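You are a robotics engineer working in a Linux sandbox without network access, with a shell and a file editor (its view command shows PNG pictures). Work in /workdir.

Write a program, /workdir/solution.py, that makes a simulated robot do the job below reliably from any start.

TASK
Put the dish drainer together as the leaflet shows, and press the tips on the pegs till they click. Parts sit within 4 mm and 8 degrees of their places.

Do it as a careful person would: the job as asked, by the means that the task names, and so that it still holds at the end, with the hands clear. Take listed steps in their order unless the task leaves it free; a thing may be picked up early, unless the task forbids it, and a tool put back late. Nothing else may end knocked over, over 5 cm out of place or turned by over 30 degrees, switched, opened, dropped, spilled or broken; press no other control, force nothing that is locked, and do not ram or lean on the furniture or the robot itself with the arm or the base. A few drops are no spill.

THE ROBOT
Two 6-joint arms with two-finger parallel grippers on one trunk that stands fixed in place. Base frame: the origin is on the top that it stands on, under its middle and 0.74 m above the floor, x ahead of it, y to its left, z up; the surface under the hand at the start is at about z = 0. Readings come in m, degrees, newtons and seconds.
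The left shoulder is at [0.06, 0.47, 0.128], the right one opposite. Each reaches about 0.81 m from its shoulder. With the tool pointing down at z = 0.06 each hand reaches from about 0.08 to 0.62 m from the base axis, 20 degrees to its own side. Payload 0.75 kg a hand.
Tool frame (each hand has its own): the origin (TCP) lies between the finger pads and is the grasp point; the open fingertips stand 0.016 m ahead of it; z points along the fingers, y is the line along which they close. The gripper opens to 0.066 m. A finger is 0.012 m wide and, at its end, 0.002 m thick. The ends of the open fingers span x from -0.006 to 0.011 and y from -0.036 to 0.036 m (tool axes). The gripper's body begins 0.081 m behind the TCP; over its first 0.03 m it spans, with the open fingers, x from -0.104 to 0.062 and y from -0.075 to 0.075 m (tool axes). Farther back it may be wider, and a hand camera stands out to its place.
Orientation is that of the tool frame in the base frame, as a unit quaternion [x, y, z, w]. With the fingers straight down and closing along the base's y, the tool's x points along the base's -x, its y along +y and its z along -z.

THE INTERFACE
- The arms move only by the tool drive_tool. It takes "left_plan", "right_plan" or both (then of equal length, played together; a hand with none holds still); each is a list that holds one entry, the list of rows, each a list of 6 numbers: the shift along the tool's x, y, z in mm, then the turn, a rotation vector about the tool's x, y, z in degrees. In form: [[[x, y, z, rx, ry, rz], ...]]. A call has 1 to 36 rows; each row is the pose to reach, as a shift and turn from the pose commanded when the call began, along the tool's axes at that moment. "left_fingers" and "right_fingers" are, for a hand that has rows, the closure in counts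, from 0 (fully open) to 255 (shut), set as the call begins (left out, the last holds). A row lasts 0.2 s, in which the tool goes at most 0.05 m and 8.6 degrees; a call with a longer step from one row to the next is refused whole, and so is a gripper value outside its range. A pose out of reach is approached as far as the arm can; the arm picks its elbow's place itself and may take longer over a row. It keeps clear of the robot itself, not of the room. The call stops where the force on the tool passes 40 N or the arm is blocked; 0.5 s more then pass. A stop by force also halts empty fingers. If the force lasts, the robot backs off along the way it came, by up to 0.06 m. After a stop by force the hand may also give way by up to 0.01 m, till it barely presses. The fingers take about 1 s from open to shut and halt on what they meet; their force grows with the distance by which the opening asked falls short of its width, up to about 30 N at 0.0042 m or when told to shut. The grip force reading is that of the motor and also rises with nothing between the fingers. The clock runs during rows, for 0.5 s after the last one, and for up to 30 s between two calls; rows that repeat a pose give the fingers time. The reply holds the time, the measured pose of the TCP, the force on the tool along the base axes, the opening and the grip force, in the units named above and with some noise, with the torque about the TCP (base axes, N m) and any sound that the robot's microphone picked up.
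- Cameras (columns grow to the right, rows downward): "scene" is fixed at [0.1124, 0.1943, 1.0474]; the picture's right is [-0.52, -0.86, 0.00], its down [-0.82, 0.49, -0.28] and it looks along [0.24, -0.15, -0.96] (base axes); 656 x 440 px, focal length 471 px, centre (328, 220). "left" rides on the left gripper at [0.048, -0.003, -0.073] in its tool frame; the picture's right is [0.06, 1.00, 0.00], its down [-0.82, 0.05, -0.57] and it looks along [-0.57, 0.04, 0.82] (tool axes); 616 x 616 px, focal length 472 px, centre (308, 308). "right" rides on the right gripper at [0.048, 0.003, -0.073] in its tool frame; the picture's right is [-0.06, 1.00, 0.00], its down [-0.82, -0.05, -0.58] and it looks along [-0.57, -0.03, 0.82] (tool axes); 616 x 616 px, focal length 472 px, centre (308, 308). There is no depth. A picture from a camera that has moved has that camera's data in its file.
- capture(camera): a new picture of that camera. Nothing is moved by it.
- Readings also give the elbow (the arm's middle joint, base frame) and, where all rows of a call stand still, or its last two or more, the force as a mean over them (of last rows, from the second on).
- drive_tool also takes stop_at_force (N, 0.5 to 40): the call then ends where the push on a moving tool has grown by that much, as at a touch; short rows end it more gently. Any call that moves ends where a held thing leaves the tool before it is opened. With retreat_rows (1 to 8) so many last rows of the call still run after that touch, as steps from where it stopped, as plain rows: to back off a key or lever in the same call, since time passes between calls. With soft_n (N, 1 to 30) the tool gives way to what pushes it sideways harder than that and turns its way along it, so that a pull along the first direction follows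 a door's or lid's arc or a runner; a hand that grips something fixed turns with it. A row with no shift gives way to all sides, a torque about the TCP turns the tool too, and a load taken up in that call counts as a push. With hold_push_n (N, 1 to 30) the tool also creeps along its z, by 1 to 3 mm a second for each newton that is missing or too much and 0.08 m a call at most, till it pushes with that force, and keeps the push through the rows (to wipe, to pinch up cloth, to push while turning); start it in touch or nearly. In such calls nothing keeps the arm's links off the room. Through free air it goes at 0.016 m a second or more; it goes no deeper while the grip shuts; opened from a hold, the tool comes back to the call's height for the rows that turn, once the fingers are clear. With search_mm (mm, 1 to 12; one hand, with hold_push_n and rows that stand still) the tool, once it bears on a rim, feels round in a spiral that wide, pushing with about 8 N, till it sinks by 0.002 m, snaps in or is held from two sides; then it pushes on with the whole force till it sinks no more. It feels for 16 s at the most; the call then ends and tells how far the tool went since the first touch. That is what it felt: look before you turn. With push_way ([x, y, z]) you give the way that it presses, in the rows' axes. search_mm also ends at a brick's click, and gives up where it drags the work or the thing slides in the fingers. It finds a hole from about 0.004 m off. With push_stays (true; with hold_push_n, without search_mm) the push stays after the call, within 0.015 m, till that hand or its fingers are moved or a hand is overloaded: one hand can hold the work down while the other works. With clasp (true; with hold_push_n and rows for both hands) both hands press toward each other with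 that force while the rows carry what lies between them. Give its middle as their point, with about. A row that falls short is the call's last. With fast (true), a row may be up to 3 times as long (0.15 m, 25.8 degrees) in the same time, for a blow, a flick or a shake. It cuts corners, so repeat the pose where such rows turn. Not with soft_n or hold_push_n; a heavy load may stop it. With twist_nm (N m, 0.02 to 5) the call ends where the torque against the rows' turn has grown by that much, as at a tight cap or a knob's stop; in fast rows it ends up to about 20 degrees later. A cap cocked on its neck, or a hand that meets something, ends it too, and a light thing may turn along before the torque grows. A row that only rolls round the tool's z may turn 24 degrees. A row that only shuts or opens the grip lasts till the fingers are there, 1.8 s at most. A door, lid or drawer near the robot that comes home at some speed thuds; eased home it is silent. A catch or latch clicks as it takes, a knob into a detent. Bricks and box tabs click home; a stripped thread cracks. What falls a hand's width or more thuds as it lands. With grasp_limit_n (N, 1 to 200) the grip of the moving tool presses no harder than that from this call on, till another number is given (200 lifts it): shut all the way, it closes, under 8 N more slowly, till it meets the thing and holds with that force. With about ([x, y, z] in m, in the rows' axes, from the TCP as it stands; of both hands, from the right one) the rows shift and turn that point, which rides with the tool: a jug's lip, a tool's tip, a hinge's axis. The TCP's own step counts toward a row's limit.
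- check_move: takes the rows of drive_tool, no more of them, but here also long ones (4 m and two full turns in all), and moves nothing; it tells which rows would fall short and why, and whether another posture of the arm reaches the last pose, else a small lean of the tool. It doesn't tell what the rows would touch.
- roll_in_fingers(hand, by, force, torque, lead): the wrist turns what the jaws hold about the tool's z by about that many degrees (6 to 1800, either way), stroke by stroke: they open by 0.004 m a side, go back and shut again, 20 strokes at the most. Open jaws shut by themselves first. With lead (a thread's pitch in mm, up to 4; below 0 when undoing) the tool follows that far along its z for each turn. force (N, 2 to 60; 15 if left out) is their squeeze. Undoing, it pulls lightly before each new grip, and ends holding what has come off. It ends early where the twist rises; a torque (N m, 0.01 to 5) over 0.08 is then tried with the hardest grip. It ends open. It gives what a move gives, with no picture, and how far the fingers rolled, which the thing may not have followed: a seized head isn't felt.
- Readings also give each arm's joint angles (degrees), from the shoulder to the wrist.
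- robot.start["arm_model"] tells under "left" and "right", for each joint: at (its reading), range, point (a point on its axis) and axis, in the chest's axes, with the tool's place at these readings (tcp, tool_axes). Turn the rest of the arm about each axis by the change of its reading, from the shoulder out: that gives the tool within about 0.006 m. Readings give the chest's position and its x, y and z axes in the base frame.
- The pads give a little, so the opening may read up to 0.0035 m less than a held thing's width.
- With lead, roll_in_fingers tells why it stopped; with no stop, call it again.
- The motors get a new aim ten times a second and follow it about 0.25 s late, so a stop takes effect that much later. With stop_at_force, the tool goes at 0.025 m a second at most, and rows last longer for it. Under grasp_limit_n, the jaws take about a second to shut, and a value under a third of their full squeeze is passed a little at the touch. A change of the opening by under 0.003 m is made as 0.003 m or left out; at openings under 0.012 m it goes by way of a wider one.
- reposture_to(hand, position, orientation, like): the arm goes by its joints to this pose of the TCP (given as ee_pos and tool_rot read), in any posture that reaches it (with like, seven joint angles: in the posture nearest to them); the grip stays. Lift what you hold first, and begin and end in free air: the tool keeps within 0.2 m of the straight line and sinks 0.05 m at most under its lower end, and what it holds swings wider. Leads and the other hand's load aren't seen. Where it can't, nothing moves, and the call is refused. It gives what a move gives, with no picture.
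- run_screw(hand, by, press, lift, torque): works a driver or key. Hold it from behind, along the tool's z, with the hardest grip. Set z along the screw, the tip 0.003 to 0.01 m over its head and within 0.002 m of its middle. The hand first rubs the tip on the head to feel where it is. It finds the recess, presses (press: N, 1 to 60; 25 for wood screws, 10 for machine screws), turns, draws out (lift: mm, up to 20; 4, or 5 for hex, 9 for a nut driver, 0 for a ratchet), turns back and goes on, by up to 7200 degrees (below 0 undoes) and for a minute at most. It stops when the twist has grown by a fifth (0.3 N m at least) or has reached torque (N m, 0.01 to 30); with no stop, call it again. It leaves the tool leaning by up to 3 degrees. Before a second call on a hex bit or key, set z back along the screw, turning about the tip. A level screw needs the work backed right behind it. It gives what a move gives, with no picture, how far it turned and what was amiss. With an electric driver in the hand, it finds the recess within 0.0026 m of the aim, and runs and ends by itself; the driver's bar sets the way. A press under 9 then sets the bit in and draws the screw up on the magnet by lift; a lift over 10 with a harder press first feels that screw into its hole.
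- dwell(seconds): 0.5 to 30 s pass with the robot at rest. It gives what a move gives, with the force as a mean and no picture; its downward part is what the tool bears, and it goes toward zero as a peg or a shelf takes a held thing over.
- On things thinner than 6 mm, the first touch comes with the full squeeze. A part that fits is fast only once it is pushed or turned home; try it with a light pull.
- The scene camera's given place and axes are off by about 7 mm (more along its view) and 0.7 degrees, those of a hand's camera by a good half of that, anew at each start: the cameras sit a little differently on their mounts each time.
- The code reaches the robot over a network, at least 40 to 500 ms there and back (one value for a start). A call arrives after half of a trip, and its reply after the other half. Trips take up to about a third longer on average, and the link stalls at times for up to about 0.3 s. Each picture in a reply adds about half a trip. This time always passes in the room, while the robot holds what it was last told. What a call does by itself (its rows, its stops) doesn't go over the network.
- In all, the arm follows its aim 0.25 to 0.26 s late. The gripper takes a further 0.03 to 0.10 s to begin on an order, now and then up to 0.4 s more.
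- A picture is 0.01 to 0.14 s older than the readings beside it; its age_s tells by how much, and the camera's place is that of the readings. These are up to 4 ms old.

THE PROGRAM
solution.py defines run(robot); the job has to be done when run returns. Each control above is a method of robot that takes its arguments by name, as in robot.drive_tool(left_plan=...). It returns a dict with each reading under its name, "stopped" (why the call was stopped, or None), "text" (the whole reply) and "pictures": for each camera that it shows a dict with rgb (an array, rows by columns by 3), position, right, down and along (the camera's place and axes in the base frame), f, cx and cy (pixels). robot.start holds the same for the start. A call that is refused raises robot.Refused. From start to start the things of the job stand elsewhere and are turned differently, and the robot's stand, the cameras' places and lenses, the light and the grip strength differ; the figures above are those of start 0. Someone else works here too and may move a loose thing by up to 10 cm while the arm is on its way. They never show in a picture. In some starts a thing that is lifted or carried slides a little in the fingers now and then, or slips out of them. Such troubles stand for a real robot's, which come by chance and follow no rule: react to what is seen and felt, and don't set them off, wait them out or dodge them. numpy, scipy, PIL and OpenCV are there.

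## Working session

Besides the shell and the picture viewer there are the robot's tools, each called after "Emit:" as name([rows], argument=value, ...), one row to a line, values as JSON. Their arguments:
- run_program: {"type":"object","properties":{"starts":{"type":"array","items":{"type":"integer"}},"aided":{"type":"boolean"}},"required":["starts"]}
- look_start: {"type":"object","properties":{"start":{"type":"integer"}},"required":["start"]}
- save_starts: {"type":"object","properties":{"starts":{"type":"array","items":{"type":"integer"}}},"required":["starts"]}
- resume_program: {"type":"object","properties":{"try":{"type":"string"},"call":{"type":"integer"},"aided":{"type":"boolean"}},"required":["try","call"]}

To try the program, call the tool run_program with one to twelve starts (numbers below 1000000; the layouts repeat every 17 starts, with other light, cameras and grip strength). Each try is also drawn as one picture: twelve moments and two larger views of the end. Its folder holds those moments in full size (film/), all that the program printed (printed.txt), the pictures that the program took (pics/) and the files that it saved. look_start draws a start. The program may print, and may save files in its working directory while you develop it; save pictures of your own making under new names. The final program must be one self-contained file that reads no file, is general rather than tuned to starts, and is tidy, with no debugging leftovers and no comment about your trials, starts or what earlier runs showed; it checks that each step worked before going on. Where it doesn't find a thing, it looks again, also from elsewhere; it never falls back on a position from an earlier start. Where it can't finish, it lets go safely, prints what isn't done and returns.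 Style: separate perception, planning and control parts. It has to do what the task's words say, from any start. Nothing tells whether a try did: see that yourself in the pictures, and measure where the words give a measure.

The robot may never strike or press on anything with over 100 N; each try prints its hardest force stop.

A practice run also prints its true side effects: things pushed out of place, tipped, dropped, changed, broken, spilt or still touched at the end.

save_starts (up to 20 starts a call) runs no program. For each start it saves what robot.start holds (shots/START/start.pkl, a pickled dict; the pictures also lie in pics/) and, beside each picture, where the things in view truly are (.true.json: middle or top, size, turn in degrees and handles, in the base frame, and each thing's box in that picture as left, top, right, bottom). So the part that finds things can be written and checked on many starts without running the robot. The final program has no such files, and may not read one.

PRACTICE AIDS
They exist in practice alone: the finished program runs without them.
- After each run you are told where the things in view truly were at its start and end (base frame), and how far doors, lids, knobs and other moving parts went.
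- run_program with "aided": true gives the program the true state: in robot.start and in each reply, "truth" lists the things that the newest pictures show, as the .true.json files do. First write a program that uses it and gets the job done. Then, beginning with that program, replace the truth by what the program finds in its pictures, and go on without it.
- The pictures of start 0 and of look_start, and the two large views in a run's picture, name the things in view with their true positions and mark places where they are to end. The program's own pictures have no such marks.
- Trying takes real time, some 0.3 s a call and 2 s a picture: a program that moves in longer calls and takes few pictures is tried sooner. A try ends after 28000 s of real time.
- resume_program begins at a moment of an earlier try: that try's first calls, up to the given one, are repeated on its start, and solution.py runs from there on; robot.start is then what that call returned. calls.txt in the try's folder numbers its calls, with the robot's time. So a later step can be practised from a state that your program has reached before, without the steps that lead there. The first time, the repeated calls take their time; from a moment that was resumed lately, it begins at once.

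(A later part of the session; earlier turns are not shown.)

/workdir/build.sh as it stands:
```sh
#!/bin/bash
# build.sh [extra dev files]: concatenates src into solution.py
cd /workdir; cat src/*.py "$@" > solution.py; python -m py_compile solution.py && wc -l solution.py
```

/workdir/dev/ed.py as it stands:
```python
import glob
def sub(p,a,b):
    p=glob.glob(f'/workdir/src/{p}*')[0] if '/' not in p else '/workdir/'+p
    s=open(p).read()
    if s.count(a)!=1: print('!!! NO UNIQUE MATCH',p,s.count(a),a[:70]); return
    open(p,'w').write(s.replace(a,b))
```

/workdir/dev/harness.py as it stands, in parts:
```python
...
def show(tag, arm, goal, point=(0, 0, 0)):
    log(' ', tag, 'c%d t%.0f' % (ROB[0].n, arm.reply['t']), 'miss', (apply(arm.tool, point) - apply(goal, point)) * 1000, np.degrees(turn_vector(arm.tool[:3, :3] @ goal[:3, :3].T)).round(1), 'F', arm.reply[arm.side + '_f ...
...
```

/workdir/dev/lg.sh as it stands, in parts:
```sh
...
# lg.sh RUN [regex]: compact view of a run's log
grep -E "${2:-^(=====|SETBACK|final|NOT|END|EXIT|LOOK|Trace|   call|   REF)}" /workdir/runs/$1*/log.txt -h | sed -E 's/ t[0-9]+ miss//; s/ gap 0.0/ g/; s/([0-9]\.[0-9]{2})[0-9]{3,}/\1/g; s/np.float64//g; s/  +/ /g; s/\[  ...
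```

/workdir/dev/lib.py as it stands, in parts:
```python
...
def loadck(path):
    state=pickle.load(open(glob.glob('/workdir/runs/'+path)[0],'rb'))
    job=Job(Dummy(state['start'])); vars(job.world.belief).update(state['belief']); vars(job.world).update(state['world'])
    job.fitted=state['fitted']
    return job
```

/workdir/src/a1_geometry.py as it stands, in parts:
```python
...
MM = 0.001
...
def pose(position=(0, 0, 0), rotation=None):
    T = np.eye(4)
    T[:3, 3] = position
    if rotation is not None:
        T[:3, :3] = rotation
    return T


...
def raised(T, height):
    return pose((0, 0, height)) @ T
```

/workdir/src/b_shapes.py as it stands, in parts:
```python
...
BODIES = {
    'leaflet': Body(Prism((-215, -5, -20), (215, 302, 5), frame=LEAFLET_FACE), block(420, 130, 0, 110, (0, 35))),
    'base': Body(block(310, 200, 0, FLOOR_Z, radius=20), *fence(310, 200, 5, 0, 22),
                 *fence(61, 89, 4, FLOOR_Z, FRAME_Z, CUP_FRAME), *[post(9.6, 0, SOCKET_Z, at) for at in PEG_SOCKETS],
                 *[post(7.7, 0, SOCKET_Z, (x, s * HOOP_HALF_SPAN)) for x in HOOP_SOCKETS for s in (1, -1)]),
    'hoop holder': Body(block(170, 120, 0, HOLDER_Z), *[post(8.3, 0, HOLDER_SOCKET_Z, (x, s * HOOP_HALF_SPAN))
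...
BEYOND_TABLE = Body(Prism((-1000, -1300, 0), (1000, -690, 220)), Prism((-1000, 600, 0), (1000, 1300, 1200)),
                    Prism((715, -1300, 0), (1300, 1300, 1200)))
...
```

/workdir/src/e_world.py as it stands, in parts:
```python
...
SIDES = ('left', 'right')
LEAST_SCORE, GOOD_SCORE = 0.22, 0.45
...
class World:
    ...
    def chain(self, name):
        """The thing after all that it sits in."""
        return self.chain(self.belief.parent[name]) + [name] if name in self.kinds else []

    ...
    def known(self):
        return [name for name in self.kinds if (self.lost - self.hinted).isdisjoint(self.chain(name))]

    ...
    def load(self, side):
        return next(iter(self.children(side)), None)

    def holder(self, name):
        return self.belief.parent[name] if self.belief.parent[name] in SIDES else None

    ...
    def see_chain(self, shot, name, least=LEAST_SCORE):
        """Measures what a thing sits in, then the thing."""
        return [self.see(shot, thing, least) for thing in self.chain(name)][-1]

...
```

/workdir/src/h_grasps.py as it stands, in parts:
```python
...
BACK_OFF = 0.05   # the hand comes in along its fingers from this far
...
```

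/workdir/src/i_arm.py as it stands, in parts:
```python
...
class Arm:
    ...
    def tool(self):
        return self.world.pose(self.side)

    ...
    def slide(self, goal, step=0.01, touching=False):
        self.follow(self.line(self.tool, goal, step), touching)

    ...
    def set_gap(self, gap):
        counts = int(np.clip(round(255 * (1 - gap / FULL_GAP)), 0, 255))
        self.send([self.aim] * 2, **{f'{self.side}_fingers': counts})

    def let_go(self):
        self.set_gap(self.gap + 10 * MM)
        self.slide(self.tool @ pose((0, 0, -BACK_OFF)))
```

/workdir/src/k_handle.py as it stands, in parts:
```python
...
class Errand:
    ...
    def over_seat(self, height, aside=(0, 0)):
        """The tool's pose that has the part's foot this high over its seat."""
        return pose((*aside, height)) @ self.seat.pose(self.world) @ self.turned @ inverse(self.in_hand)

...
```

```bash
cd /workdir && ls runs/022_start21/film runs/022_start21/pics | head -40; cat dev/see.py; sed -n '330,345p' runs/022_start21/calls.txt | cut -c1-250;  awk '/===== tip 3/,/===== tip 1/' runs/022_start21/log.txt | sed -E 's/([0-9]\.[0-9]{2})[0-9]{3,}/\1/g; s/np.float64//g; s/  +/ /g' | cut -c1-200 | head -12
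```

```text
runs/022_start21/film:
00_0s.png
01_49s.png
02_88s.png
03_145s.png
04_223s.png
05_318s.png
06_422s.png
07_547s.png
08_643s.png
09_755s.png
10_847s.png
11_907s.png

runs/022_start21/pics:
000_left.json
000_left.png
000_right.json
000_right.png
000_scene.json
000_scene.png
006_scene.json
006_scene.png
010_right.json
010_right.png
013_right.json
013_right.png
015_left.json
015_left.png
020_left.json
020_left.png
024_left.json
024_left.png
028_left.json
028_left.png
031_right.json
031_right.png
035_right.json
035_right.png
039_right.json
# see.py RUN pics... [-k scale] [-c kind] [-n] : overlays of fitted poses -> v/a.png
import sys
from lib import *
def runpath(r): return sorted(glob.glob(f'/workdir/runs/{r}*'))[0]
def getshot(run,meta):
    n,p,cam,blk,T=meta[:5]
    S=Shot(dict(p,rgb=cv2.imread(f'{run}/s{n:03d}.png')[...,::-1].copy())); S.blocked=cv2.imdecode(blk,0); S.camera=cam; S.number=n; S.T=T
    return S
if __name__=='__main__':
    a=sys.argv[1:]; opt={}
    for f in ('-k','-c','-cols','-w'):
        if f in a: i=a.index(f); opt[f]=a[i+1]; del a[i:i+2]
    plain='-n' in a; a=[x for x in a if x!='-n']
    run=runpath(a[0]); META,SEEN=pickle.load(open(run+'/seen.pkl','rb')); M={m[0]:m for m in META}; ims=[]
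    for n in map(int,a[1:]):
        S=getshot(run,M[n]); its={}
        for s in SEEN:
            if s[0]==n: its[(s[1],tuple(s[2][:3,3].round(2)))]=s
        its=list(its.values()); k=float(opt.get('-k',1))
        c=[s for s in its if s[1]==opt.get('-c')]
        if c:
            uv=S.project(apply(c[-1][4],SHAPES[c[-1][1]].vertices)); mid=(uv.min(0)+uv.max(0))/2; h=max(40,(uv.max(0)-uv.min(0)).max()*.65); W=int(opt.get('-w',400)); k=W/(2*h)
        im=overlay(S,[] if plain else [(SHAPES[s[1]],s[4]) for s in its],k,.7) if k>=1 else cv2.resize(overlay(S,[] if plain else [(SHAPES[s[1]],s[4]) for s in its],1,.7),None,fx=k,fy=k,interpolation=cv2.INTER_AREA)
        if c: im=cv2.warpAffine(im,np.array([[1,0,W/2-mid[0]*k],[0,1,W/2-mid[1]*k]]).round(),(W,W))
        cv2.putText(im,str(n),(3,14),0,.5,(255,255,0),1); ims.append(im)
    save(grid(ims,int(opt.get('-cols',3))))
330 676.6 s drive_tool
331 678.5 s drive_tool
332 679.7 s drive_tool
333 680.9 s drive_tool
334 682.2 s drive_tool
335 683.4 s drive_tool
336 684.6 s drive_tool
337 685.8 s drive_tool
338 687.1 s drive_tool
339 688.5 s drive_tool
340 690.5 s drive_tool
341 690.9 s capture
342 693.6 s drive_tool
343 698.6 s drive_tool
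344 702.3 s drive_tool
345 702.6 s capture
===== tip 3 right to peg 2 pitch 10 cost 3.0
 pic 111 right tip score 0.59 seen 366 share 1.00 strain 0.3 [-0.03 0.41 -0.17] [ 0.01 -0.01 0. ]
 at c347 t706 miss [-1.38 -0.82 -1.94] [-0.5 0.4 -0.3] F [-3.3, -3.3, 2.1] gap 0.0376
 closed c350 t710 miss [0.39 1.11 1.75] [ 0.1 -0.7 0.2] F [8.1, 6.1, 0.2] gap 0.0168
 pic 112 left base score 0.51 seen 2007 share 0.34 strain 1.2 [ 0.33 -0.95 0.38] [ 0.01 0.04 -0.15]
 pic 112 left peg score 0.56 seen 375 share 0.75 strain 1.0 [0.02 0.22 0.03] [0.23 0.17 0.03]
 pic 112 left tip score 0.57 seen 158 share 0.78 strain 1.3 [-0.18 0.1 -1.11] [-0.57 -0.32 -0.01]
 pic 113 right base score 0.63 seen 1937 share 0.13 strain 5.8 [-1.17 0.03 0.47] [-0.02 0.02 -0.01]
 pic 113 right peg score 0.68 seen 580 share 0.87 strain 1.7 [ 0.3 -0. -0.07] [ 0.15 -0.21 0.03]
 pic 113 right tip score 0.73 seen 248 share 0.55 strain 6.3 [0.49 0.94 0.33] [0.16 0.85 0.03]
 rel sd [0.22 0.14 0.23] {'base': [0.50, 0.63], 'peg 2': [0.56, 0.68], 'tip 3': [0.56, 0.73]}
 pic 114 left base score 0.50 seen 1990 share 0.34 strain 0.4 [0.19 0.15 0.19] [ 0.01 0.02 -0.03]
```

```bash
cd /workdir/dev && python see.py 022_start21 108 109 110 111 112 113 -w 3 2>&1 | tail -3
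```

```text
(no output)
```

View /workdir/v/a.png

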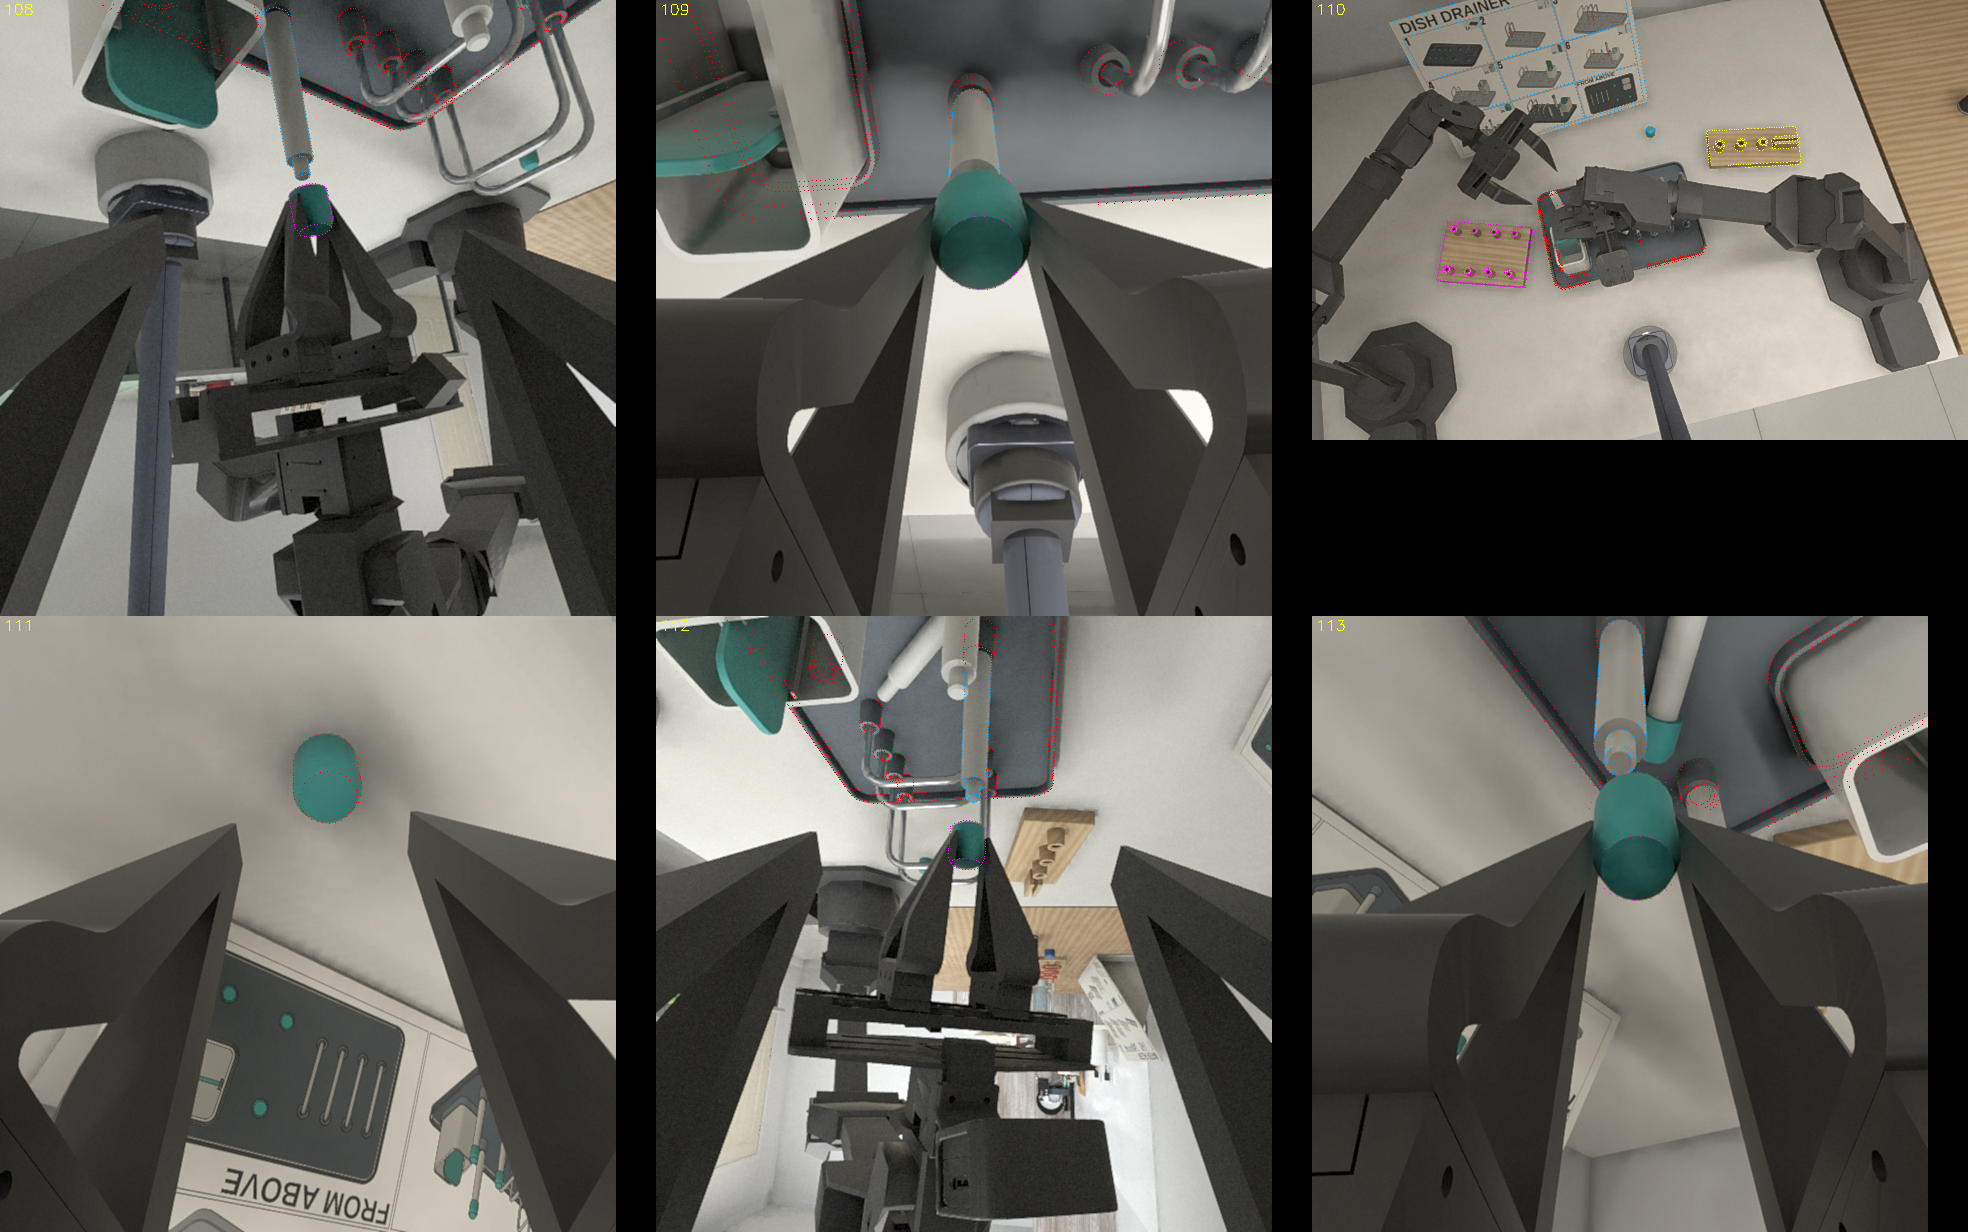

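```bash
cd /workdir/dev && cat > r1.py <<'E'
from lib import *
import sys
run=glob.glob(f'/workdir/runs/{sys.argv[1]}*')[0]
MOVES,CALLS=pickle.load(open(run+'/moves.pkl','rb'))
a,b=int(sys.argv[2]),int(sys.argv[3])
job=loadck(sys.argv[1]+'*/ck*.pkl')
for c in CALLS:
    if a<=c[0]<=b:
        L=job.world.linkages[c[1]]
        print(c[0],c[1],'%.1f'%c[2],(L.tool(c[5])[:3,3]*1000).round(1),'aim',(L.tool(c[4])[:3,3]*1000).round(1),'F',c[6],'gap',c[8],c[9])
META,SEEN=pickle.load(open(run+'/seen.pkl','rb'))
for m in META:
    if a<=m[5]<=b: print('pic',m[0],m[2],'call',m[5])
E
python r1.py 022_start21 329 356; grep -n -i heard ../runs/022_start21/log.txt; ls ../runs/022_start21/pics | grep -E '^3[345]'
```

```text
329 right 675.4 [202.4  28.3 157.2] aim [201.   29.6 163.2] F [0.5, -0.8, 2.0] gap 0.0188 tip 2
330 right 676.6 [203.5  28.2 158.4] aim [207.1  29.5 179.8] F [-0.8, 0.1, -3.8] gap 0.0188 tip 2
331 right 678.5 [203.7  28.1 152.6] aim [205.1  27.8 166.6] F [3.1, 12.7, 5.2] gap 0.0188 tip 2
332 right 679.7 [203.4  27.4 151.5] aim [203.9  28.4 156.9] F [-4.7, -11.6, 0.0] gap 0.0188 tip 2
333 right 680.9 [204.1  28.6 150.2] aim [203.8  27.8 147.7] F [-0.6, 0.4, 8.1] gap 0.0188 tip 2
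334 right 682.2 [204.5  29.7 148.4] aim [203.2  26.6 140. ] F [-1.0, 1.6, 13.3] gap 0.0188 tip 2
335 right 683.4 [203.6  28.  147.6] aim [202.5  24.8 132.5] F [1.5, 6.1, 19.6] gap 0.0188 tip 2
336 right 684.6 [203.9  27.9 145.6] aim [202.3  23.9 126.2] F [2.6, 6.9, 22.3] gap 0.0188 tip 2
337 right 685.8 [203.6  27.3 140.3] aim [201.8  23.  118.9] F [-0.8, -0.7, 20.6] gap 0.0188 tip 2
338 right 687.1 [203.7  27.  143.1] aim [204.3  29.  154.8] F [-2.6, -8.8, -2.0] gap 0.0188 tip 2
339 right 688.5 [204.   27.7 143.3] aim [204.3  29.  154.8] F [0.6, 0.8, 0.4] gap 0.0287 None
340 right 690.5 [204.5  29.1 194.9] aim [205.7  29.5 203.5] F [-5.1, -15.5, -6.2] gap 0.0287 None
342 right 693.6 [205.1  30.2 194.5] aim [205.7  29.5 203.5] F [-0.6, -2.2, -0.9] gap 0.0376 None
343 right 698.6 [369.5 -51.9 205.3] aim [370.1 -52.  215.4] F [3.4, 4.8, 2.8] gap 0.0376 None
344 right 702.3 [ 442.6 -114.5   69.5] aim [ 444.6 -113.3   76.3] F [-0.2, 2.0, 3.5] gap 0.0376 None
346 right 704.3 [ 443.7 -110.3   50.2] aim [ 444.4 -106.7   55.1] F [-1.1, -2.1, 2.4] gap 0.0376 None
347 right 706.2 [ 447.1 -107.2   20.3] aim [ 448.5 -103.1   27.6] F [-3.3, -3.3, 2.1] gap 0.0376 None
348 right 707.4 [ 449.7 -108.1   21.4] aim [ 453.7 -104.6   41.8] F [8.0, 7.3, -3.1] gap 0.0376 None
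349 right 708.8 [ 448.3 -106.    22.7] aim [451.7 -99.6  44.3] F [6.5, 6.0, -4.2] gap 0.0376 None
350 right 710.4 [ 448.9 -105.4   24. ] aim [451.7 -99.6  44.3] F [8.1, 6.1, 0.2] gap 0.0168 None
351 right 711.8 [ 450.1 -103.8   42.3] aim [454.7 -99.1  64.8] F [4.7, 4.4, -4.2] gap 0.0168 tip 3
352 left 716.7 [365.3 384.7 288.5] aim [363.4 385.6 294.3] F [7.2, -2.2, 4.5] gap 0.066 None
353 left 719.1 [341.8 471.5 311.8] aim [340.5 472.7 316.1] F [5.1, 0.5, 3.2] gap 0.066 None
354 right 724.0 [308.8  36.2 176.1] aim [307.7  38.2 184.5] F [-3.4, -7.9, -1.9] gap 0.0168 tip 3
355 left 729.5 [331.7 174.9 241.5] aim [329.7 173.  245. ] F [0.2, -0.5, 4.1] gap 0.066 None
356 left 730.5 [331.6 174.7 241.4] aim [329.7 173.  245. ] F [0.6, 0.0, 3.8] gap 0.066 None
pic 110 scene call 341
pic 111 right call 345
431:   call 337 drive_tool None ['heard: snap']
463:   call 372 drive_tool None ['heard: snap']
493:   call 405 drive_tool None ['heard: snap']
332_right.json
332_right.png
342_left.json
342_left.png
343_right.json
343_right.png
348_left.json
348_left.png
349_right.json
349_right.png
352_left.json
352_left.png
353_right.json
353_right.png
354_scene.json
354_scene.png
357_right.json
357_right.png
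```

```bash
cd /workdir && cat > solution.py <<'E'
import cv2, numpy as np
def run(robot):
    for k in range(2):
        for cam in ('left', 'right'):
            r = robot.capture(camera=cam)
            cv2.imwrite(f'q{k}{cam}.png', np.asarray(r['pictures'][cam]['rgb'])[..., 2::-1])
            print(k, cam, [(t['name'], t['centre']) for t in r.get('truth', []) if 'peg' in t['name']])
        robot.dwell(seconds=1.5)
E
```

```text
(no output)
```

Emit:
resume_program(try="022_start21", call=340, aided=true)

```text
start 21: the program ran to its end; ended at 697 s after 6 calls; force stops 0; side effects: none; picture: runs/023_start21/film.png
truly, at the start (base frame, m): drainer base middle [0.263, -0.002, 0.017], turned 91.0 degrees; tall plate hoop middle [0.269, 0.294, 0.072], turned -108.0 degrees; tall plate hoop middle [0.245, 0.218, 0.072], turned -108.0 degrees; low plate hoop middle [0.257, 0.256, 0.054], turned -108.0 degrees; glass peg middle [0.374, -0.238, 0.077], turned -99.0 degrees; glass peg middle [0.367, -0.283, 0.077], turned -99.0 degrees; glass peg middle [0.36, -0.327, 0.077], turned -99.0 degrees; cutlery cup middle [0.477, -0.245, 0.045], turned 38.0 degrees; cup divider middle [0.352, -0.376, 0.074], turned -99.0 degrees; peg tip middle [0.198, -0.354, 0.011], turned -60.0 degrees; peg tip middle [0.447, -0.108, 0.011], turned -84.0 degrees; peg tip middle [0.401, -0.137, 0.011], turned 165.0 degrees; drainer leaflet middle [0.595, 0.097, 0.133], turned -84.0 degrees; hoop holder middle [0.263, 0.275, 0.021], turned -108.0 degrees; peg holder middle [0.362, -0.312, 0.021], turned -99.0 degrees
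truly, at the end (base frame, m): drainer base middle [0.263, -0.002, 0.017], turned 91.0 degrees; tall plate hoop middle [0.266, -0.13, 0.068], turned 91.0 degrees; tall plate hoop middle [0.265, -0.094, 0.068], turned -89.0 degrees; low plate hoop middle [0.264, -0.061, 0.05], turned -88.0 degrees; low plate hoop middle [0.263, -0.028, 0.05], turned 91.0 degrees; glass peg middle [0.279, 0.032, 0.023], turned -46.0 degrees; glass peg middle [0.312, 0.029, 0.073], turned -73.0 degrees; glass peg middle [0.314, 0.109, 0.073], turned -59.0 degrees; cutlery cup middle [0.222, 0.103, 0.059], turned 92.0 degrees; cup divider middle [0.222, 0.103, 0.074], turned -88.0 degrees; peg tip middle [0.198, -0.354, 0.011], turned -60.0 degrees; peg tip middle [0.447, -0.108, 0.011], turned -84.0 degrees; hoop holder middle [0.262, 0.276, 0.021], turned -107.0 degrees; drainer leaflet middle [0.595, 0.097, 0.133], turned -84.0 degrees; peg holder middle [0.361, -0.312, 0.021], turned -100.0 degrees
0 left [('glass peg', [0.28, 0.031, 0.023]), ('glass peg', [0.312, 0.029, 0.073]), ('glass peg', [0.314, 0.109, 0.073]), ('peg tip', [0.198, -0.354, 0.011]), ('peg tip', [0.447, -0.108, 0.011]), ('peg tip', [0.322, 0.074, 0.024]), ('peg holder', [0.361, -0.312, 0.021])]
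0 right [('glass peg', [0.279, 0.032, 0.023]), ('glass peg', [0.312, 0.029, 0.073]), ('glass peg', [0.314, 0.109, 0.073]), ('peg tip', [0.198, -0.354, 0.011]), ('peg tip', [0.447, -0.108, 0.011]), ('peg tip', [0.321, 0.075, 0.024]), ('peg holder', [0.361, -0.312, 0.021])]
1 left [('glass peg', [0.279, 0.032, 0.023]), ('glass peg', [0.312, 0.029, 0.073]), ('glass peg', [0.314, 0.109, 0.073]), ('peg tip', [0.198, -0.354, 0.011]), ('peg tip', [0.447, -0.108, 0.011]), ('peg tip', [0.321, 0.075, 0.024]), ('peg holder', [0.361, -0.312, 0.021])]
1 right [('glass peg', [0.279, 0.032, 0.023]), ('glass peg', [0.312, 0.029, 0.073]), ('glass peg', [0.314, 0.109, 0.073]), ('peg tip', [0.198, -0.354, 0.011]), ('peg tip', [0.447, -0.108, 0.011]), ('peg tip', [0.321, 0.075, 0.024]), ('peg holder', [0.361, -0.312, 0.021])]
```

```bash
cd /workdir && cat > solution.py <<'E'
import cv2, numpy as np
def run(robot):
    n = [0]
    def look(tag):
        for cam in ('left', 'right'):
            r = robot.capture(camera=cam)
            cv2.imwrite(f'q{n[0]}{cam}.png', np.asarray(r['pictures'][cam]['rgb'])[..., 2::-1])
        print(n[0], tag, [(t['name'], t['centre']) for t in r.get('truth', []) if 'peg' in t['name'] and 0.15 < t['centre'][0] < 0.3 and abs(t['centre'][1]) < .1])
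        n[0] += 1
    look('start')
    r = robot.drive_tool(right_plan=[[[0]*6]*2], right_fingers=int(round(255*(1-.0288/.066))))
    print(r['right_ee_pos'], r['right_finger_gap'])
    look('opened')
    for k in range(4):
        r = robot.drive_tool(right_plan=[[[0, 0, -8, 0, 0, 0]]])
        print(r['right_ee_pos'], r['right_finger_gap'])
        look('up')
E
```

```text
(no output)
```

Emit:
resume_program(try="022_start21", call=338, aided=true)

```text
start 21: the program ran to its end; ended at 699 s after 17 calls; force stops 0; side effects: none; picture: runs/024_start21/film.png
truly, at the start (base frame, m): drainer base middle [0.263, -0.002, 0.017], turned 91.0 degrees; tall plate hoop middle [0.269, 0.294, 0.072], turned -108.0 degrees; tall plate hoop middle [0.245, 0.218, 0.072], turned -108.0 degrees; low plate hoop middle [0.257, 0.256, 0.054], turned -108.0 degrees; glass peg middle [0.374, -0.238, 0.077], turned -99.0 degrees; glass peg middle [0.367, -0.283, 0.077], turned -99.0 degrees; glass peg middle [0.36, -0.327, 0.077], turned -99.0 degrees; cutlery cup middle [0.477, -0.245, 0.045], turned 38.0 degrees; cup divider middle [0.352, -0.376, 0.074], turned -99.0 degrees; peg tip middle [0.198, -0.354, 0.011], turned -60.0 degrees; peg tip middle [0.447, -0.108, 0.011], turned -84.0 degrees; peg tip middle [0.401, -0.137, 0.011], turned 165.0 degrees; drainer leaflet middle [0.595, 0.097, 0.133], turned -84.0 degrees; hoop holder middle [0.263, 0.275, 0.021], turned -108.0 degrees; peg holder middle [0.362, -0.312, 0.021], turned -99.0 degrees
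truly, at the end (base frame, m): drainer base middle [0.263, -0.002, 0.017], turned 91.0 degrees; tall plate hoop middle [0.266, -0.13, 0.068], turned 91.0 degrees; tall plate hoop middle [0.265, -0.094, 0.068], turned -89.0 degrees; low plate hoop middle [0.264, -0.061, 0.05], turned -88.0 degrees; low plate hoop middle [0.263, -0.028, 0.05], turned 91.0 degrees; glass peg middle [0.224, 0.036, 0.067], turned -78.0 degrees; glass peg middle [0.312, 0.029, 0.073], turned -73.0 degrees; glass peg middle [0.314, 0.109, 0.073], turned -59.0 degrees; cutlery cup middle [0.222, 0.103, 0.059], turned 91.0 degrees; cup divider middle [0.222, 0.104, 0.074], turned -89.0 degrees; peg tip middle [0.198, -0.354, 0.011], turned -60.0 degrees; peg tip middle [0.447, -0.108, 0.011], turned -84.0 degrees; peg tip middle [0.237, 0.072, 0.113], turned -64.0 degrees; hoop holder middle [0.262, 0.276, 0.021], turned -107.0 degrees; drainer leaflet middle [0.595, 0.097, 0.133], turned -84.0 degrees; peg holder middle [0.361, -0.312, 0.021], turned -100.0 degrees
0 start [('glass peg', [0.212, 0.026, 0.076]), ('peg tip', [0.212, 0.026, 0.136])]
[0.2039, 0.028, 0.1434] 0.0287
1 opened [('glass peg', [0.212, 0.024, 0.076]), ('peg tip', [0.213, 0.022, 0.136])]
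[0.204, 0.0274, 0.1502] 0.0287
2 up [('glass peg', [0.212, 0.024, 0.083]), ('peg tip', [0.213, 0.021, 0.143])]
[0.204, 0.0264, 0.157] 0.0287
3 up [('glass peg', [0.212, 0.023, 0.09]), ('peg tip', [0.213, 0.021, 0.15])]
[0.2037, 0.0262, 0.1642] 0.0287
4 up [('glass peg', [0.224, 0.036, 0.067]), ('peg tip', [0.237, 0.072, 0.113])]
[0.2037, 0.0259, 0.176] 0.0287
5 up [('glass peg', [0.224, 0.036, 0.067]), ('peg tip', [0.237, 0.072, 0.113])]
```

```bash
cd /workdir/runs/024_start21 && python -c "
import cv2,numpy as np
rows=[]
for cam,(x,y,h) in (('left',(310,190,70)),('right',(325,220,130))):
    rows.append(np.hstack([cv2.resize((255*(cv2.imread(f'q{k}{cam}.png')[y-h:y+h,x-h:x+h]/255.)**.6).astype('u1'),(400,400),interpolation=cv2.INTER_CUBIC) for k in range(4)]))
cv2.imwrite('/workdir/v/a.png',np.vstack(rows))"
```

```text
(no output)
```

View /workdir/v/a.png

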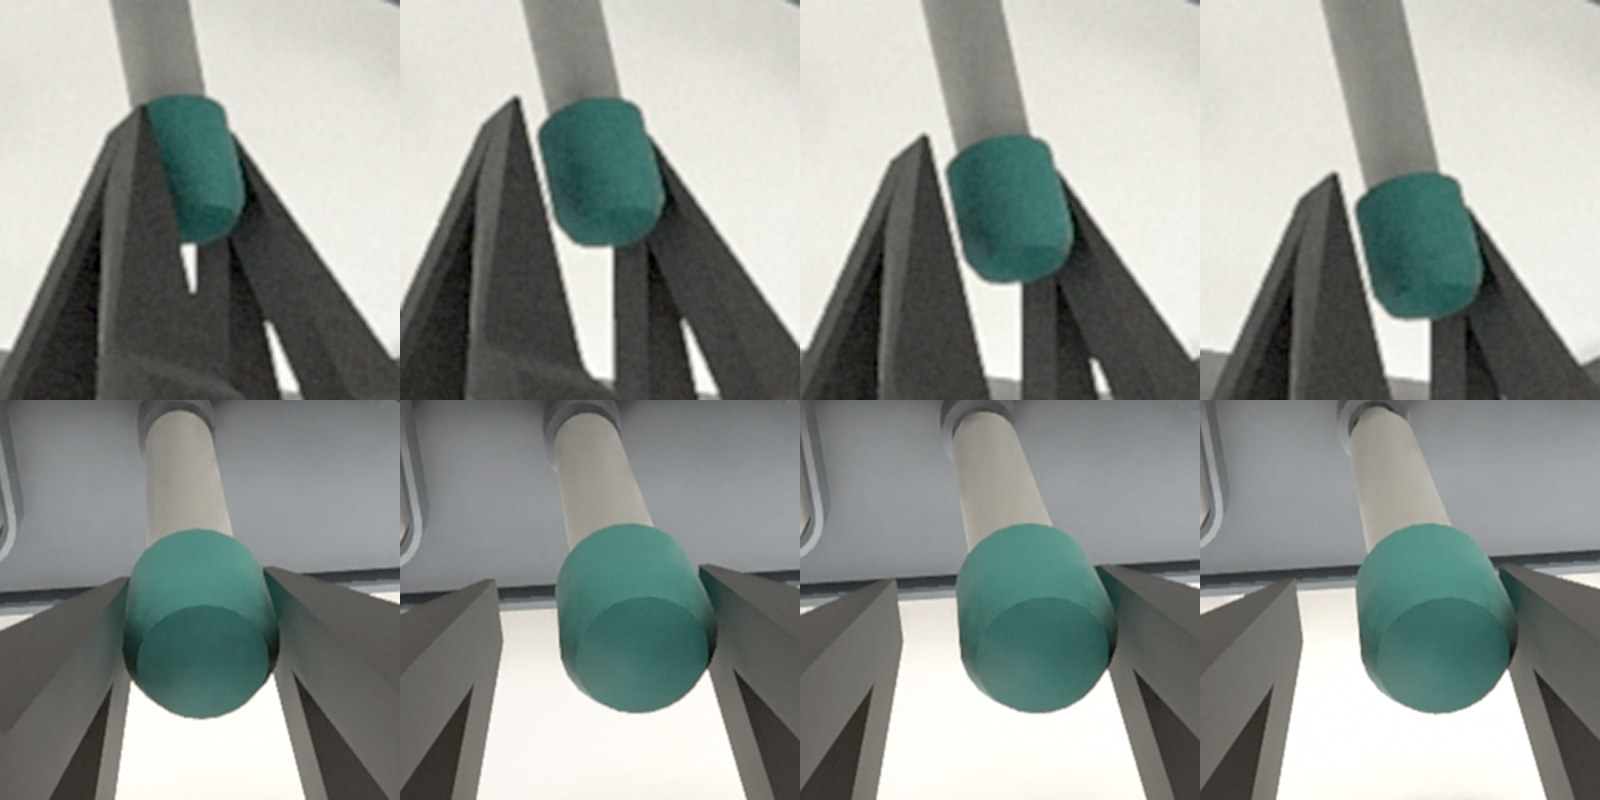

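```bash
cd /workdir && grep -h -E "closed|eased" runs/02[12]*/log.txt | grep -oE "^  (closed|eased)|gap [0-9.]+$" | paste - - | awk '$3>0.012 && $3<0.021 || $1=="eased"' | sort | uniq -c; cat > solution.py <<'E'
import cv2, numpy as np
def run(robot):
    n = [0]
    def look(tag):
        r = robot.capture(camera='right')
        cv2.imwrite(f'q{n[0]}right.png', np.asarray(r['pictures']['right']['rgb'])[..., 2::-1])
        print(n[0], tag, [(t['name'], t['centre']) for t in r.get('truth', []) if 'peg' in t['name'] and 0.15 < t['centre'][0] < 0.3 and abs(t['centre'][1]) < .1])
        n[0] += 1
    look('start')
    for g in (.0288, .034, .038, .044, .05):
        r = robot.drive_tool(right_plan=[[[0]*6]*2], right_fingers=int(round(255*(1-g/.066))))
        print(r['right_ee_pos'], r['right_finger_gap'], r['right_force'])
        look('opened')
    for k in range(3):
        r = robot.drive_tool(right_plan=[[[0, 0, -8, 0, 0, 0]]])
        print(r['right_ee_pos'], r['right_finger_gap'])
        look('up')
E
```

```text
     10   closed	gap 0.0129
      9   closed	gap 0.013
      8   closed	gap 0.0131
      9   closed	gap 0.0132
      3   closed	gap 0.0133
      1   closed	gap 0.0161
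      1   closed	gap 0.0162
      6   closed	gap 0.0163
      2   closed	gap 0.0164
      9   closed	gap 0.0165
      5   closed	gap 0.0166
      5   closed	gap 0.0167
      5   closed	gap 0.0168
      1   closed	gap 0.0169
      4   closed	gap 0.0173
      1   closed	gap 0.0175
      1   eased	gap 0.0183
      1   eased	gap 0.0185
      3   eased	gap 0.0186
      8   eased	gap 0.0187
      5   eased	gap 0.0188
      7   eased	gap 0.0189
      7   eased	gap 0.019
      6   eased	gap 0.0191
      1   eased	gap 0.0192
```

Emit:
resume_program(try="022_start21", call=338, aided=true)

```text
start 21: the program ran to its end; ended at 702 s after 17 calls; force stops 0; side effects: none; picture: runs/025_start21/film.png
truly, at the start (base frame, m): drainer base middle [0.263, -0.002, 0.017], turned 91.0 degrees; tall plate hoop middle [0.269, 0.294, 0.072], turned -108.0 degrees; tall plate hoop middle [0.245, 0.218, 0.072], turned -108.0 degrees; low plate hoop middle [0.257, 0.256, 0.054], turned -108.0 degrees; glass peg middle [0.374, -0.238, 0.077], turned -99.0 degrees; glass peg middle [0.367, -0.283, 0.077], turned -99.0 degrees; glass peg middle [0.36, -0.327, 0.077], turned -99.0 degrees; cutlery cup middle [0.477, -0.245, 0.045], turned 38.0 degrees; cup divider middle [0.352, -0.376, 0.074], turned -99.0 degrees; peg tip middle [0.198, -0.354, 0.011], turned -60.0 degrees; peg tip middle [0.447, -0.108, 0.011], turned -84.0 degrees; peg tip middle [0.401, -0.137, 0.011], turned 165.0 degrees; drainer leaflet middle [0.595, 0.097, 0.133], turned -84.0 degrees; hoop holder middle [0.263, 0.275, 0.021], turned -108.0 degrees; peg holder middle [0.362, -0.312, 0.021], turned -99.0 degrees
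truly, at the end (base frame, m): drainer base middle [0.263, -0.002, 0.017], turned 91.0 degrees; tall plate hoop middle [0.266, -0.13, 0.068], turned 91.0 degrees; tall plate hoop middle [0.265, -0.094, 0.068], turned -89.0 degrees; low plate hoop middle [0.264, -0.061, 0.05], turned -88.0 degrees; low plate hoop middle [0.263, -0.028, 0.05], turned 91.0 degrees; glass peg middle [0.212, 0.027, 0.073], turned -78.0 degrees; glass peg middle [0.312, 0.029, 0.073], turned -73.0 degrees; glass peg middle [0.314, 0.109, 0.073], turned -59.0 degrees; cutlery cup middle [0.222, 0.103, 0.059], turned 91.0 degrees; cup divider middle [0.221, 0.103, 0.074], turned -89.0 degrees; peg tip middle [0.198, -0.354, 0.011], turned -60.0 degrees; peg tip middle [0.447, -0.108, 0.011], turned -84.0 degrees; peg tip middle [0.212, 0.027, 0.133], turned -65.0 degrees; hoop holder middle [0.262, 0.276, 0.021], turned -107.0 degrees; drainer leaflet middle [0.595, 0.097, 0.133], turned -84.0 degrees; peg holder middle [0.361, -0.312, 0.021], turned -100.0 degrees
0 start [('glass peg', [0.212, 0.026, 0.076]), ('peg tip', [0.212, 0.026, 0.136])]
[0.204, 0.028, 0.1434] 0.0287 [0.0, 2.5, 0.3]
1 opened [('glass peg', [0.212, 0.024, 0.076]), ('peg tip', [0.213, 0.022, 0.136])]
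[0.204, 0.0273, 0.1433] 0.0337 [-2.8, -6.8, -3.4]
2 opened [('glass peg', [0.212, 0.023, 0.077]), ('peg tip', [0.213, 0.019, 0.137])]
[0.204, 0.027, 0.1452] 0.0376 [-4.5, -12.3, -3.4]
3 opened [('glass peg', [0.212, 0.022, 0.079]), ('peg tip', [0.213, 0.017, 0.139])]
[0.2046, 0.0293, 0.1449] 0.0436 [2.0, 8.1, 2.8]
4 opened [('glass peg', [0.213, 0.022, 0.078]), ('peg tip', [0.214, 0.016, 0.138])]
[0.2041, 0.0277, 0.1449] 0.0495 [-3.1, -11.3, -4.5]
5 opened [('glass peg', [0.213, 0.02, 0.079]), ('peg tip', [0.213, 0.012, 0.139])]
[0.204, 0.0265, 0.1507] 0.0495
6 up [('glass peg', [0.212, 0.026, 0.073]), ('peg tip', [0.212, 0.026, 0.133])]
[0.204, 0.0266, 0.1603] 0.0495
7 up [('glass peg', [0.212, 0.027, 0.073]), ('peg tip', [0.212, 0.027, 0.133])]
[0.2038, 0.0263, 0.1675] 0.0495
8 up [('glass peg', [0.212, 0.027, 0.073]), ('peg tip', [0.212, 0.027, 0.133])]
```

```bash
cd /workdir && cat > dev/x0.py <<'E'
import cv2, numpy as np
def run(robot):
    n = [0]
    def look(tag):
        r = robot.capture(camera='right')
        print(n[0], tag, [(t['centre'], t['yaw']) for t in r.get('truth', []) if 'peg' in t['name'] and 0.15 < t['centre'][0] < 0.3 and abs(t['centre'][1]) < .1])
        n[0] += 1
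    def go(row, g=None):
        r = robot.drive_tool(right_plan=[[row]*2], **({} if g is None else dict(right_fingers=int(round(255*(1-g/.066))))))
        print(row, r['right_ee_pos'], r['right_finger_gap'], r['right_force'], end=' ')
        look('')
    go([0]*6, .0288)
    for row in ROWS: go(row)
E
(cat dev/x0.py; echo "ROWS=[[0,0,12,0,0,0]]+[[0,0,5,0,0,0]]*3+[[0,0,-12,0,0,0]]*4") > solution.py
```

```text
(no output)
```

Emit:
resume_program(try="022_start21", call=338, aided=true)

```text
start 21: the program ran to its end; ended at 703 s after 18 calls; force stops 0; side effects: none; picture: runs/026_start21/film.png
truly, at the start (base frame, m): drainer base middle [0.263, -0.002, 0.017], turned 91.0 degrees; tall plate hoop middle [0.269, 0.294, 0.072], turned -108.0 degrees; tall plate hoop middle [0.245, 0.218, 0.072], turned -108.0 degrees; low plate hoop middle [0.257, 0.256, 0.054], turned -108.0 degrees; glass peg middle [0.374, -0.238, 0.077], turned -99.0 degrees; glass peg middle [0.367, -0.283, 0.077], turned -99.0 degrees; glass peg middle [0.36, -0.327, 0.077], turned -99.0 degrees; cutlery cup middle [0.477, -0.245, 0.045], turned 38.0 degrees; cup divider middle [0.352, -0.376, 0.074], turned -99.0 degrees; peg tip middle [0.198, -0.354, 0.011], turned -60.0 degrees; peg tip middle [0.447, -0.108, 0.011], turned -84.0 degrees; peg tip middle [0.401, -0.137, 0.011], turned 165.0 degrees; drainer leaflet middle [0.595, 0.097, 0.133], turned -84.0 degrees; hoop holder middle [0.263, 0.275, 0.021], turned -108.0 degrees; peg holder middle [0.362, -0.312, 0.021], turned -99.0 degrees
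truly, at the end (base frame, m): drainer base middle [0.263, -0.002, 0.017], turned 91.0 degrees; tall plate hoop middle [0.266, -0.13, 0.068], turned 91.0 degrees; tall plate hoop middle [0.265, -0.094, 0.068], turned -89.0 degrees; low plate hoop middle [0.264, -0.061, 0.05], turned -88.0 degrees; low plate hoop middle [0.263, -0.028, 0.05], turned 91.0 degrees; glass peg middle [0.212, 0.027, 0.073], turned -78.0 degrees; glass peg middle [0.312, 0.029, 0.073], turned -73.0 degrees; glass peg middle [0.314, 0.109, 0.073], turned -59.0 degrees; cutlery cup middle [0.222, 0.103, 0.059], turned 91.0 degrees; cup divider middle [0.221, 0.103, 0.074], turned -89.0 degrees; peg tip middle [0.198, -0.354, 0.011], turned -60.0 degrees; peg tip middle [0.447, -0.108, 0.011], turned -84.0 degrees; peg tip middle [0.212, 0.027, 0.133], turned -65.0 degrees; hoop holder middle [0.262, 0.276, 0.021], turned -107.0 degrees; drainer leaflet middle [0.595, 0.097, 0.133], turned -84.0 degrees; peg holder middle [0.361, -0.312, 0.021], turned -100.0 degrees
[0, 0, 0, 0, 0, 0] [0.2041, 0.0278, 0.1433] 0.0287 [-0.3, 1.7, 0.6] 0  [([0.212, 0.024, 0.076], -78.0), ([0.213, 0.022, 0.136], -65.0)]
[0, 0, 12, 0, 0, 0] [0.2047, 0.0302, 0.1369] 0.0287 [0.2, 3.7, 3.3] 1  [([0.211, 0.027, 0.073], -78.0), ([0.211, 0.027, 0.133], -65.0)]
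[0, 0, 5, 0, 0, 0] [0.2044, 0.0292, 0.1302] 0.0287 [2.5, 5.7, 3.5] 2  [([0.212, 0.027, 0.073], -78.0), ([0.212, 0.027, 0.133], -65.0)]
[0, 0, 5, 0, 0, 0] [0.2044, 0.029, 0.1247] 0.0287 [2.8, 6.2, 3.0] 3  [([0.212, 0.027, 0.073], -78.0), ([0.212, 0.027, 0.133], -65.0)]
[0, 0, 5, 0, 0, 0] [0.2044, 0.0296, 0.122] 0.0287 [1.1, 3.5, 3.6] 4  [([0.212, 0.027, 0.073], -78.0), ([0.212, 0.027, 0.133], -65.0)]
[0, 0, -12, 0, 0, 0] [0.2034, 0.0263, 0.1257] 0.0287 [-2.2, -7.4, -4.4] 5  [([0.212, 0.027, 0.073], -78.0), ([0.212, 0.027, 0.133], -65.0)]
[0, 0, -12, 0, 0, 0] [0.2036, 0.0271, 0.1386] 0.0287 [-3.2, -9.3, -3.8] 6  [([0.212, 0.027, 0.073], -78.0), ([0.212, 0.027, 0.133], -65.0)]
[0, 0, -12, 0, 0, 0] [0.2034, 0.0258, 0.1473] 0.0287 [-2.0, -4.5, -4.1] 7  [([0.212, 0.027, 0.073], -78.0), ([0.212, 0.027, 0.133], -65.0)]
[0, 0, -12, 0, 0, 0] [0.2036, 0.026, 0.1619] 0.0287 [-2.5, -9.0, -4.4] 8  [([0.212, 0.027, 0.073], -78.0), ([0.212, 0.027, 0.133], -65.0)]
```

```bash
cd /workdir/dev
PYTHONPATH=. python - <<'E'
from ed import sub
sub('i_', '''    def let_go(self):
        self.set_gap(self.gap + 10 * MM)
        self.slide(self.tool @ pose((0, 0, -BACK_OFF)))
''', '''    def unclasp(self):
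        self.set_gap(self.gap + 10 * MM)

    def back_off(self):
        self.slide(self.tool @ pose((0, 0, -BACK_OFF)))
''')
sub('k_', '''            self.crew.arms[giver].let_go()
''', '''            self.crew.arms[giver].unclasp()
            self.crew.arms[giver].back_off()
''')
sub('k_', '''        self.arm.let_go()

''', '''        self.arm.unclasp()
        if self.snaps:
            self.wipe_off()
        self.arm.back_off()

    def wipe_off(self):
        """A pressed tip may cling to a finger and lift its peg. A stroke down along the peg frees it."""
        arm, world = self.arm, self.world
        for depth in (0.009, 0.014, 0.018):
            arm.slide(self.over_seat(-depth), 0.005, touching=True)
            arm.slide(self.over_seat(0.006), 0.005, touching=True)
            show('wiped', arm, self.over_seat(0), self.foot)  # dev
            if not self.has_clicked or world.see_chain(self.crew.look(self.side), self.name, GOOD_SCORE - 0.1) != 0:
                return

''')
E
grep -n "in_hand\|prodded" ../src/*.py
```

```text
../src/k_handle.py:17:        self.earlier_clicks, self.prodded = self.world.clicks, None
../src/k_handle.py:52:        arm, self.prodded = self.arm, None
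../src/k_handle.py:120:    def in_hand(self):
../src/k_handle.py:122:        return self.belief.local[self.name] if self.prodded is None else self.prodded
../src/k_handle.py:126:        return self.in_hand[:3, 3]
../src/k_handle.py:130:        return pose((*aside, height)) @ self.seat.pose(self.world) @ self.turned @ inverse(self.in_hand)
../src/k_handle.py:297:        self.prodded = pose(touch - TIP_HEIGHT * MM * up, held[:3, :3])
```

```bash
cd /workdir/dev && PYTHONPATH=. python - <<'E'
from ed import sub
sub('k_', '''        arm, world = self.arm, self.world
        for depth in (0.009, 0.014, 0.018):
            arm.slide(self.over_seat(-depth), 0.005, touching=True)
            arm.slide(self.over_seat(0.006), 0.005, touching=True)
            show('wiped', arm, self.over_seat(0), self.foot)  # dev
''', '''        arm, world, start = self.arm, self.world, self.arm.tool
        for depth in (0.008, 0.012, 0.016):
            arm.slide(raised(start, -depth), 0.005, touching=True)
            show('wiped', arm, start)  # dev
            arm.slide(raised(start, 0.006), 0.005, touching=True)
''')
sub('g_', '''        return [(body, np.eye(4)) for body in (BEYOND_TABLE, *unseen)] + [
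            (BODIES[world.kinds[name]], world.pose(name)) for name in world.known()
            if name != without and world.belief.parent[name] not in SIDES]
''', '''        return [(body, np.eye(4)) for body in (BEYOND_TABLE, *unseen)] + [
            (BODIES[world.kinds[name]], world.pose(name)) for name in world.standing(without)]
''')
sub('e_', '''    def of_kind(self, kind):''', '''    def standing(self, without=None):
        """The known things that no hand carries, but for one thing and what sits in it."""
        return [name for name in self.known() if without not in self.chain(name) and not self.holder(self.chain(name)[0])]

    def of_kind(self, kind):''')
sub('e_', '''                    for thing in self.known() if thing != name and not self.holder(thing)], default=1.0)''',
'''                    for thing in self.standing(name)], default=1.0)''')
E
cd .. && ./build.sh dev/harness.py
```

```text
2565 solution.py
```

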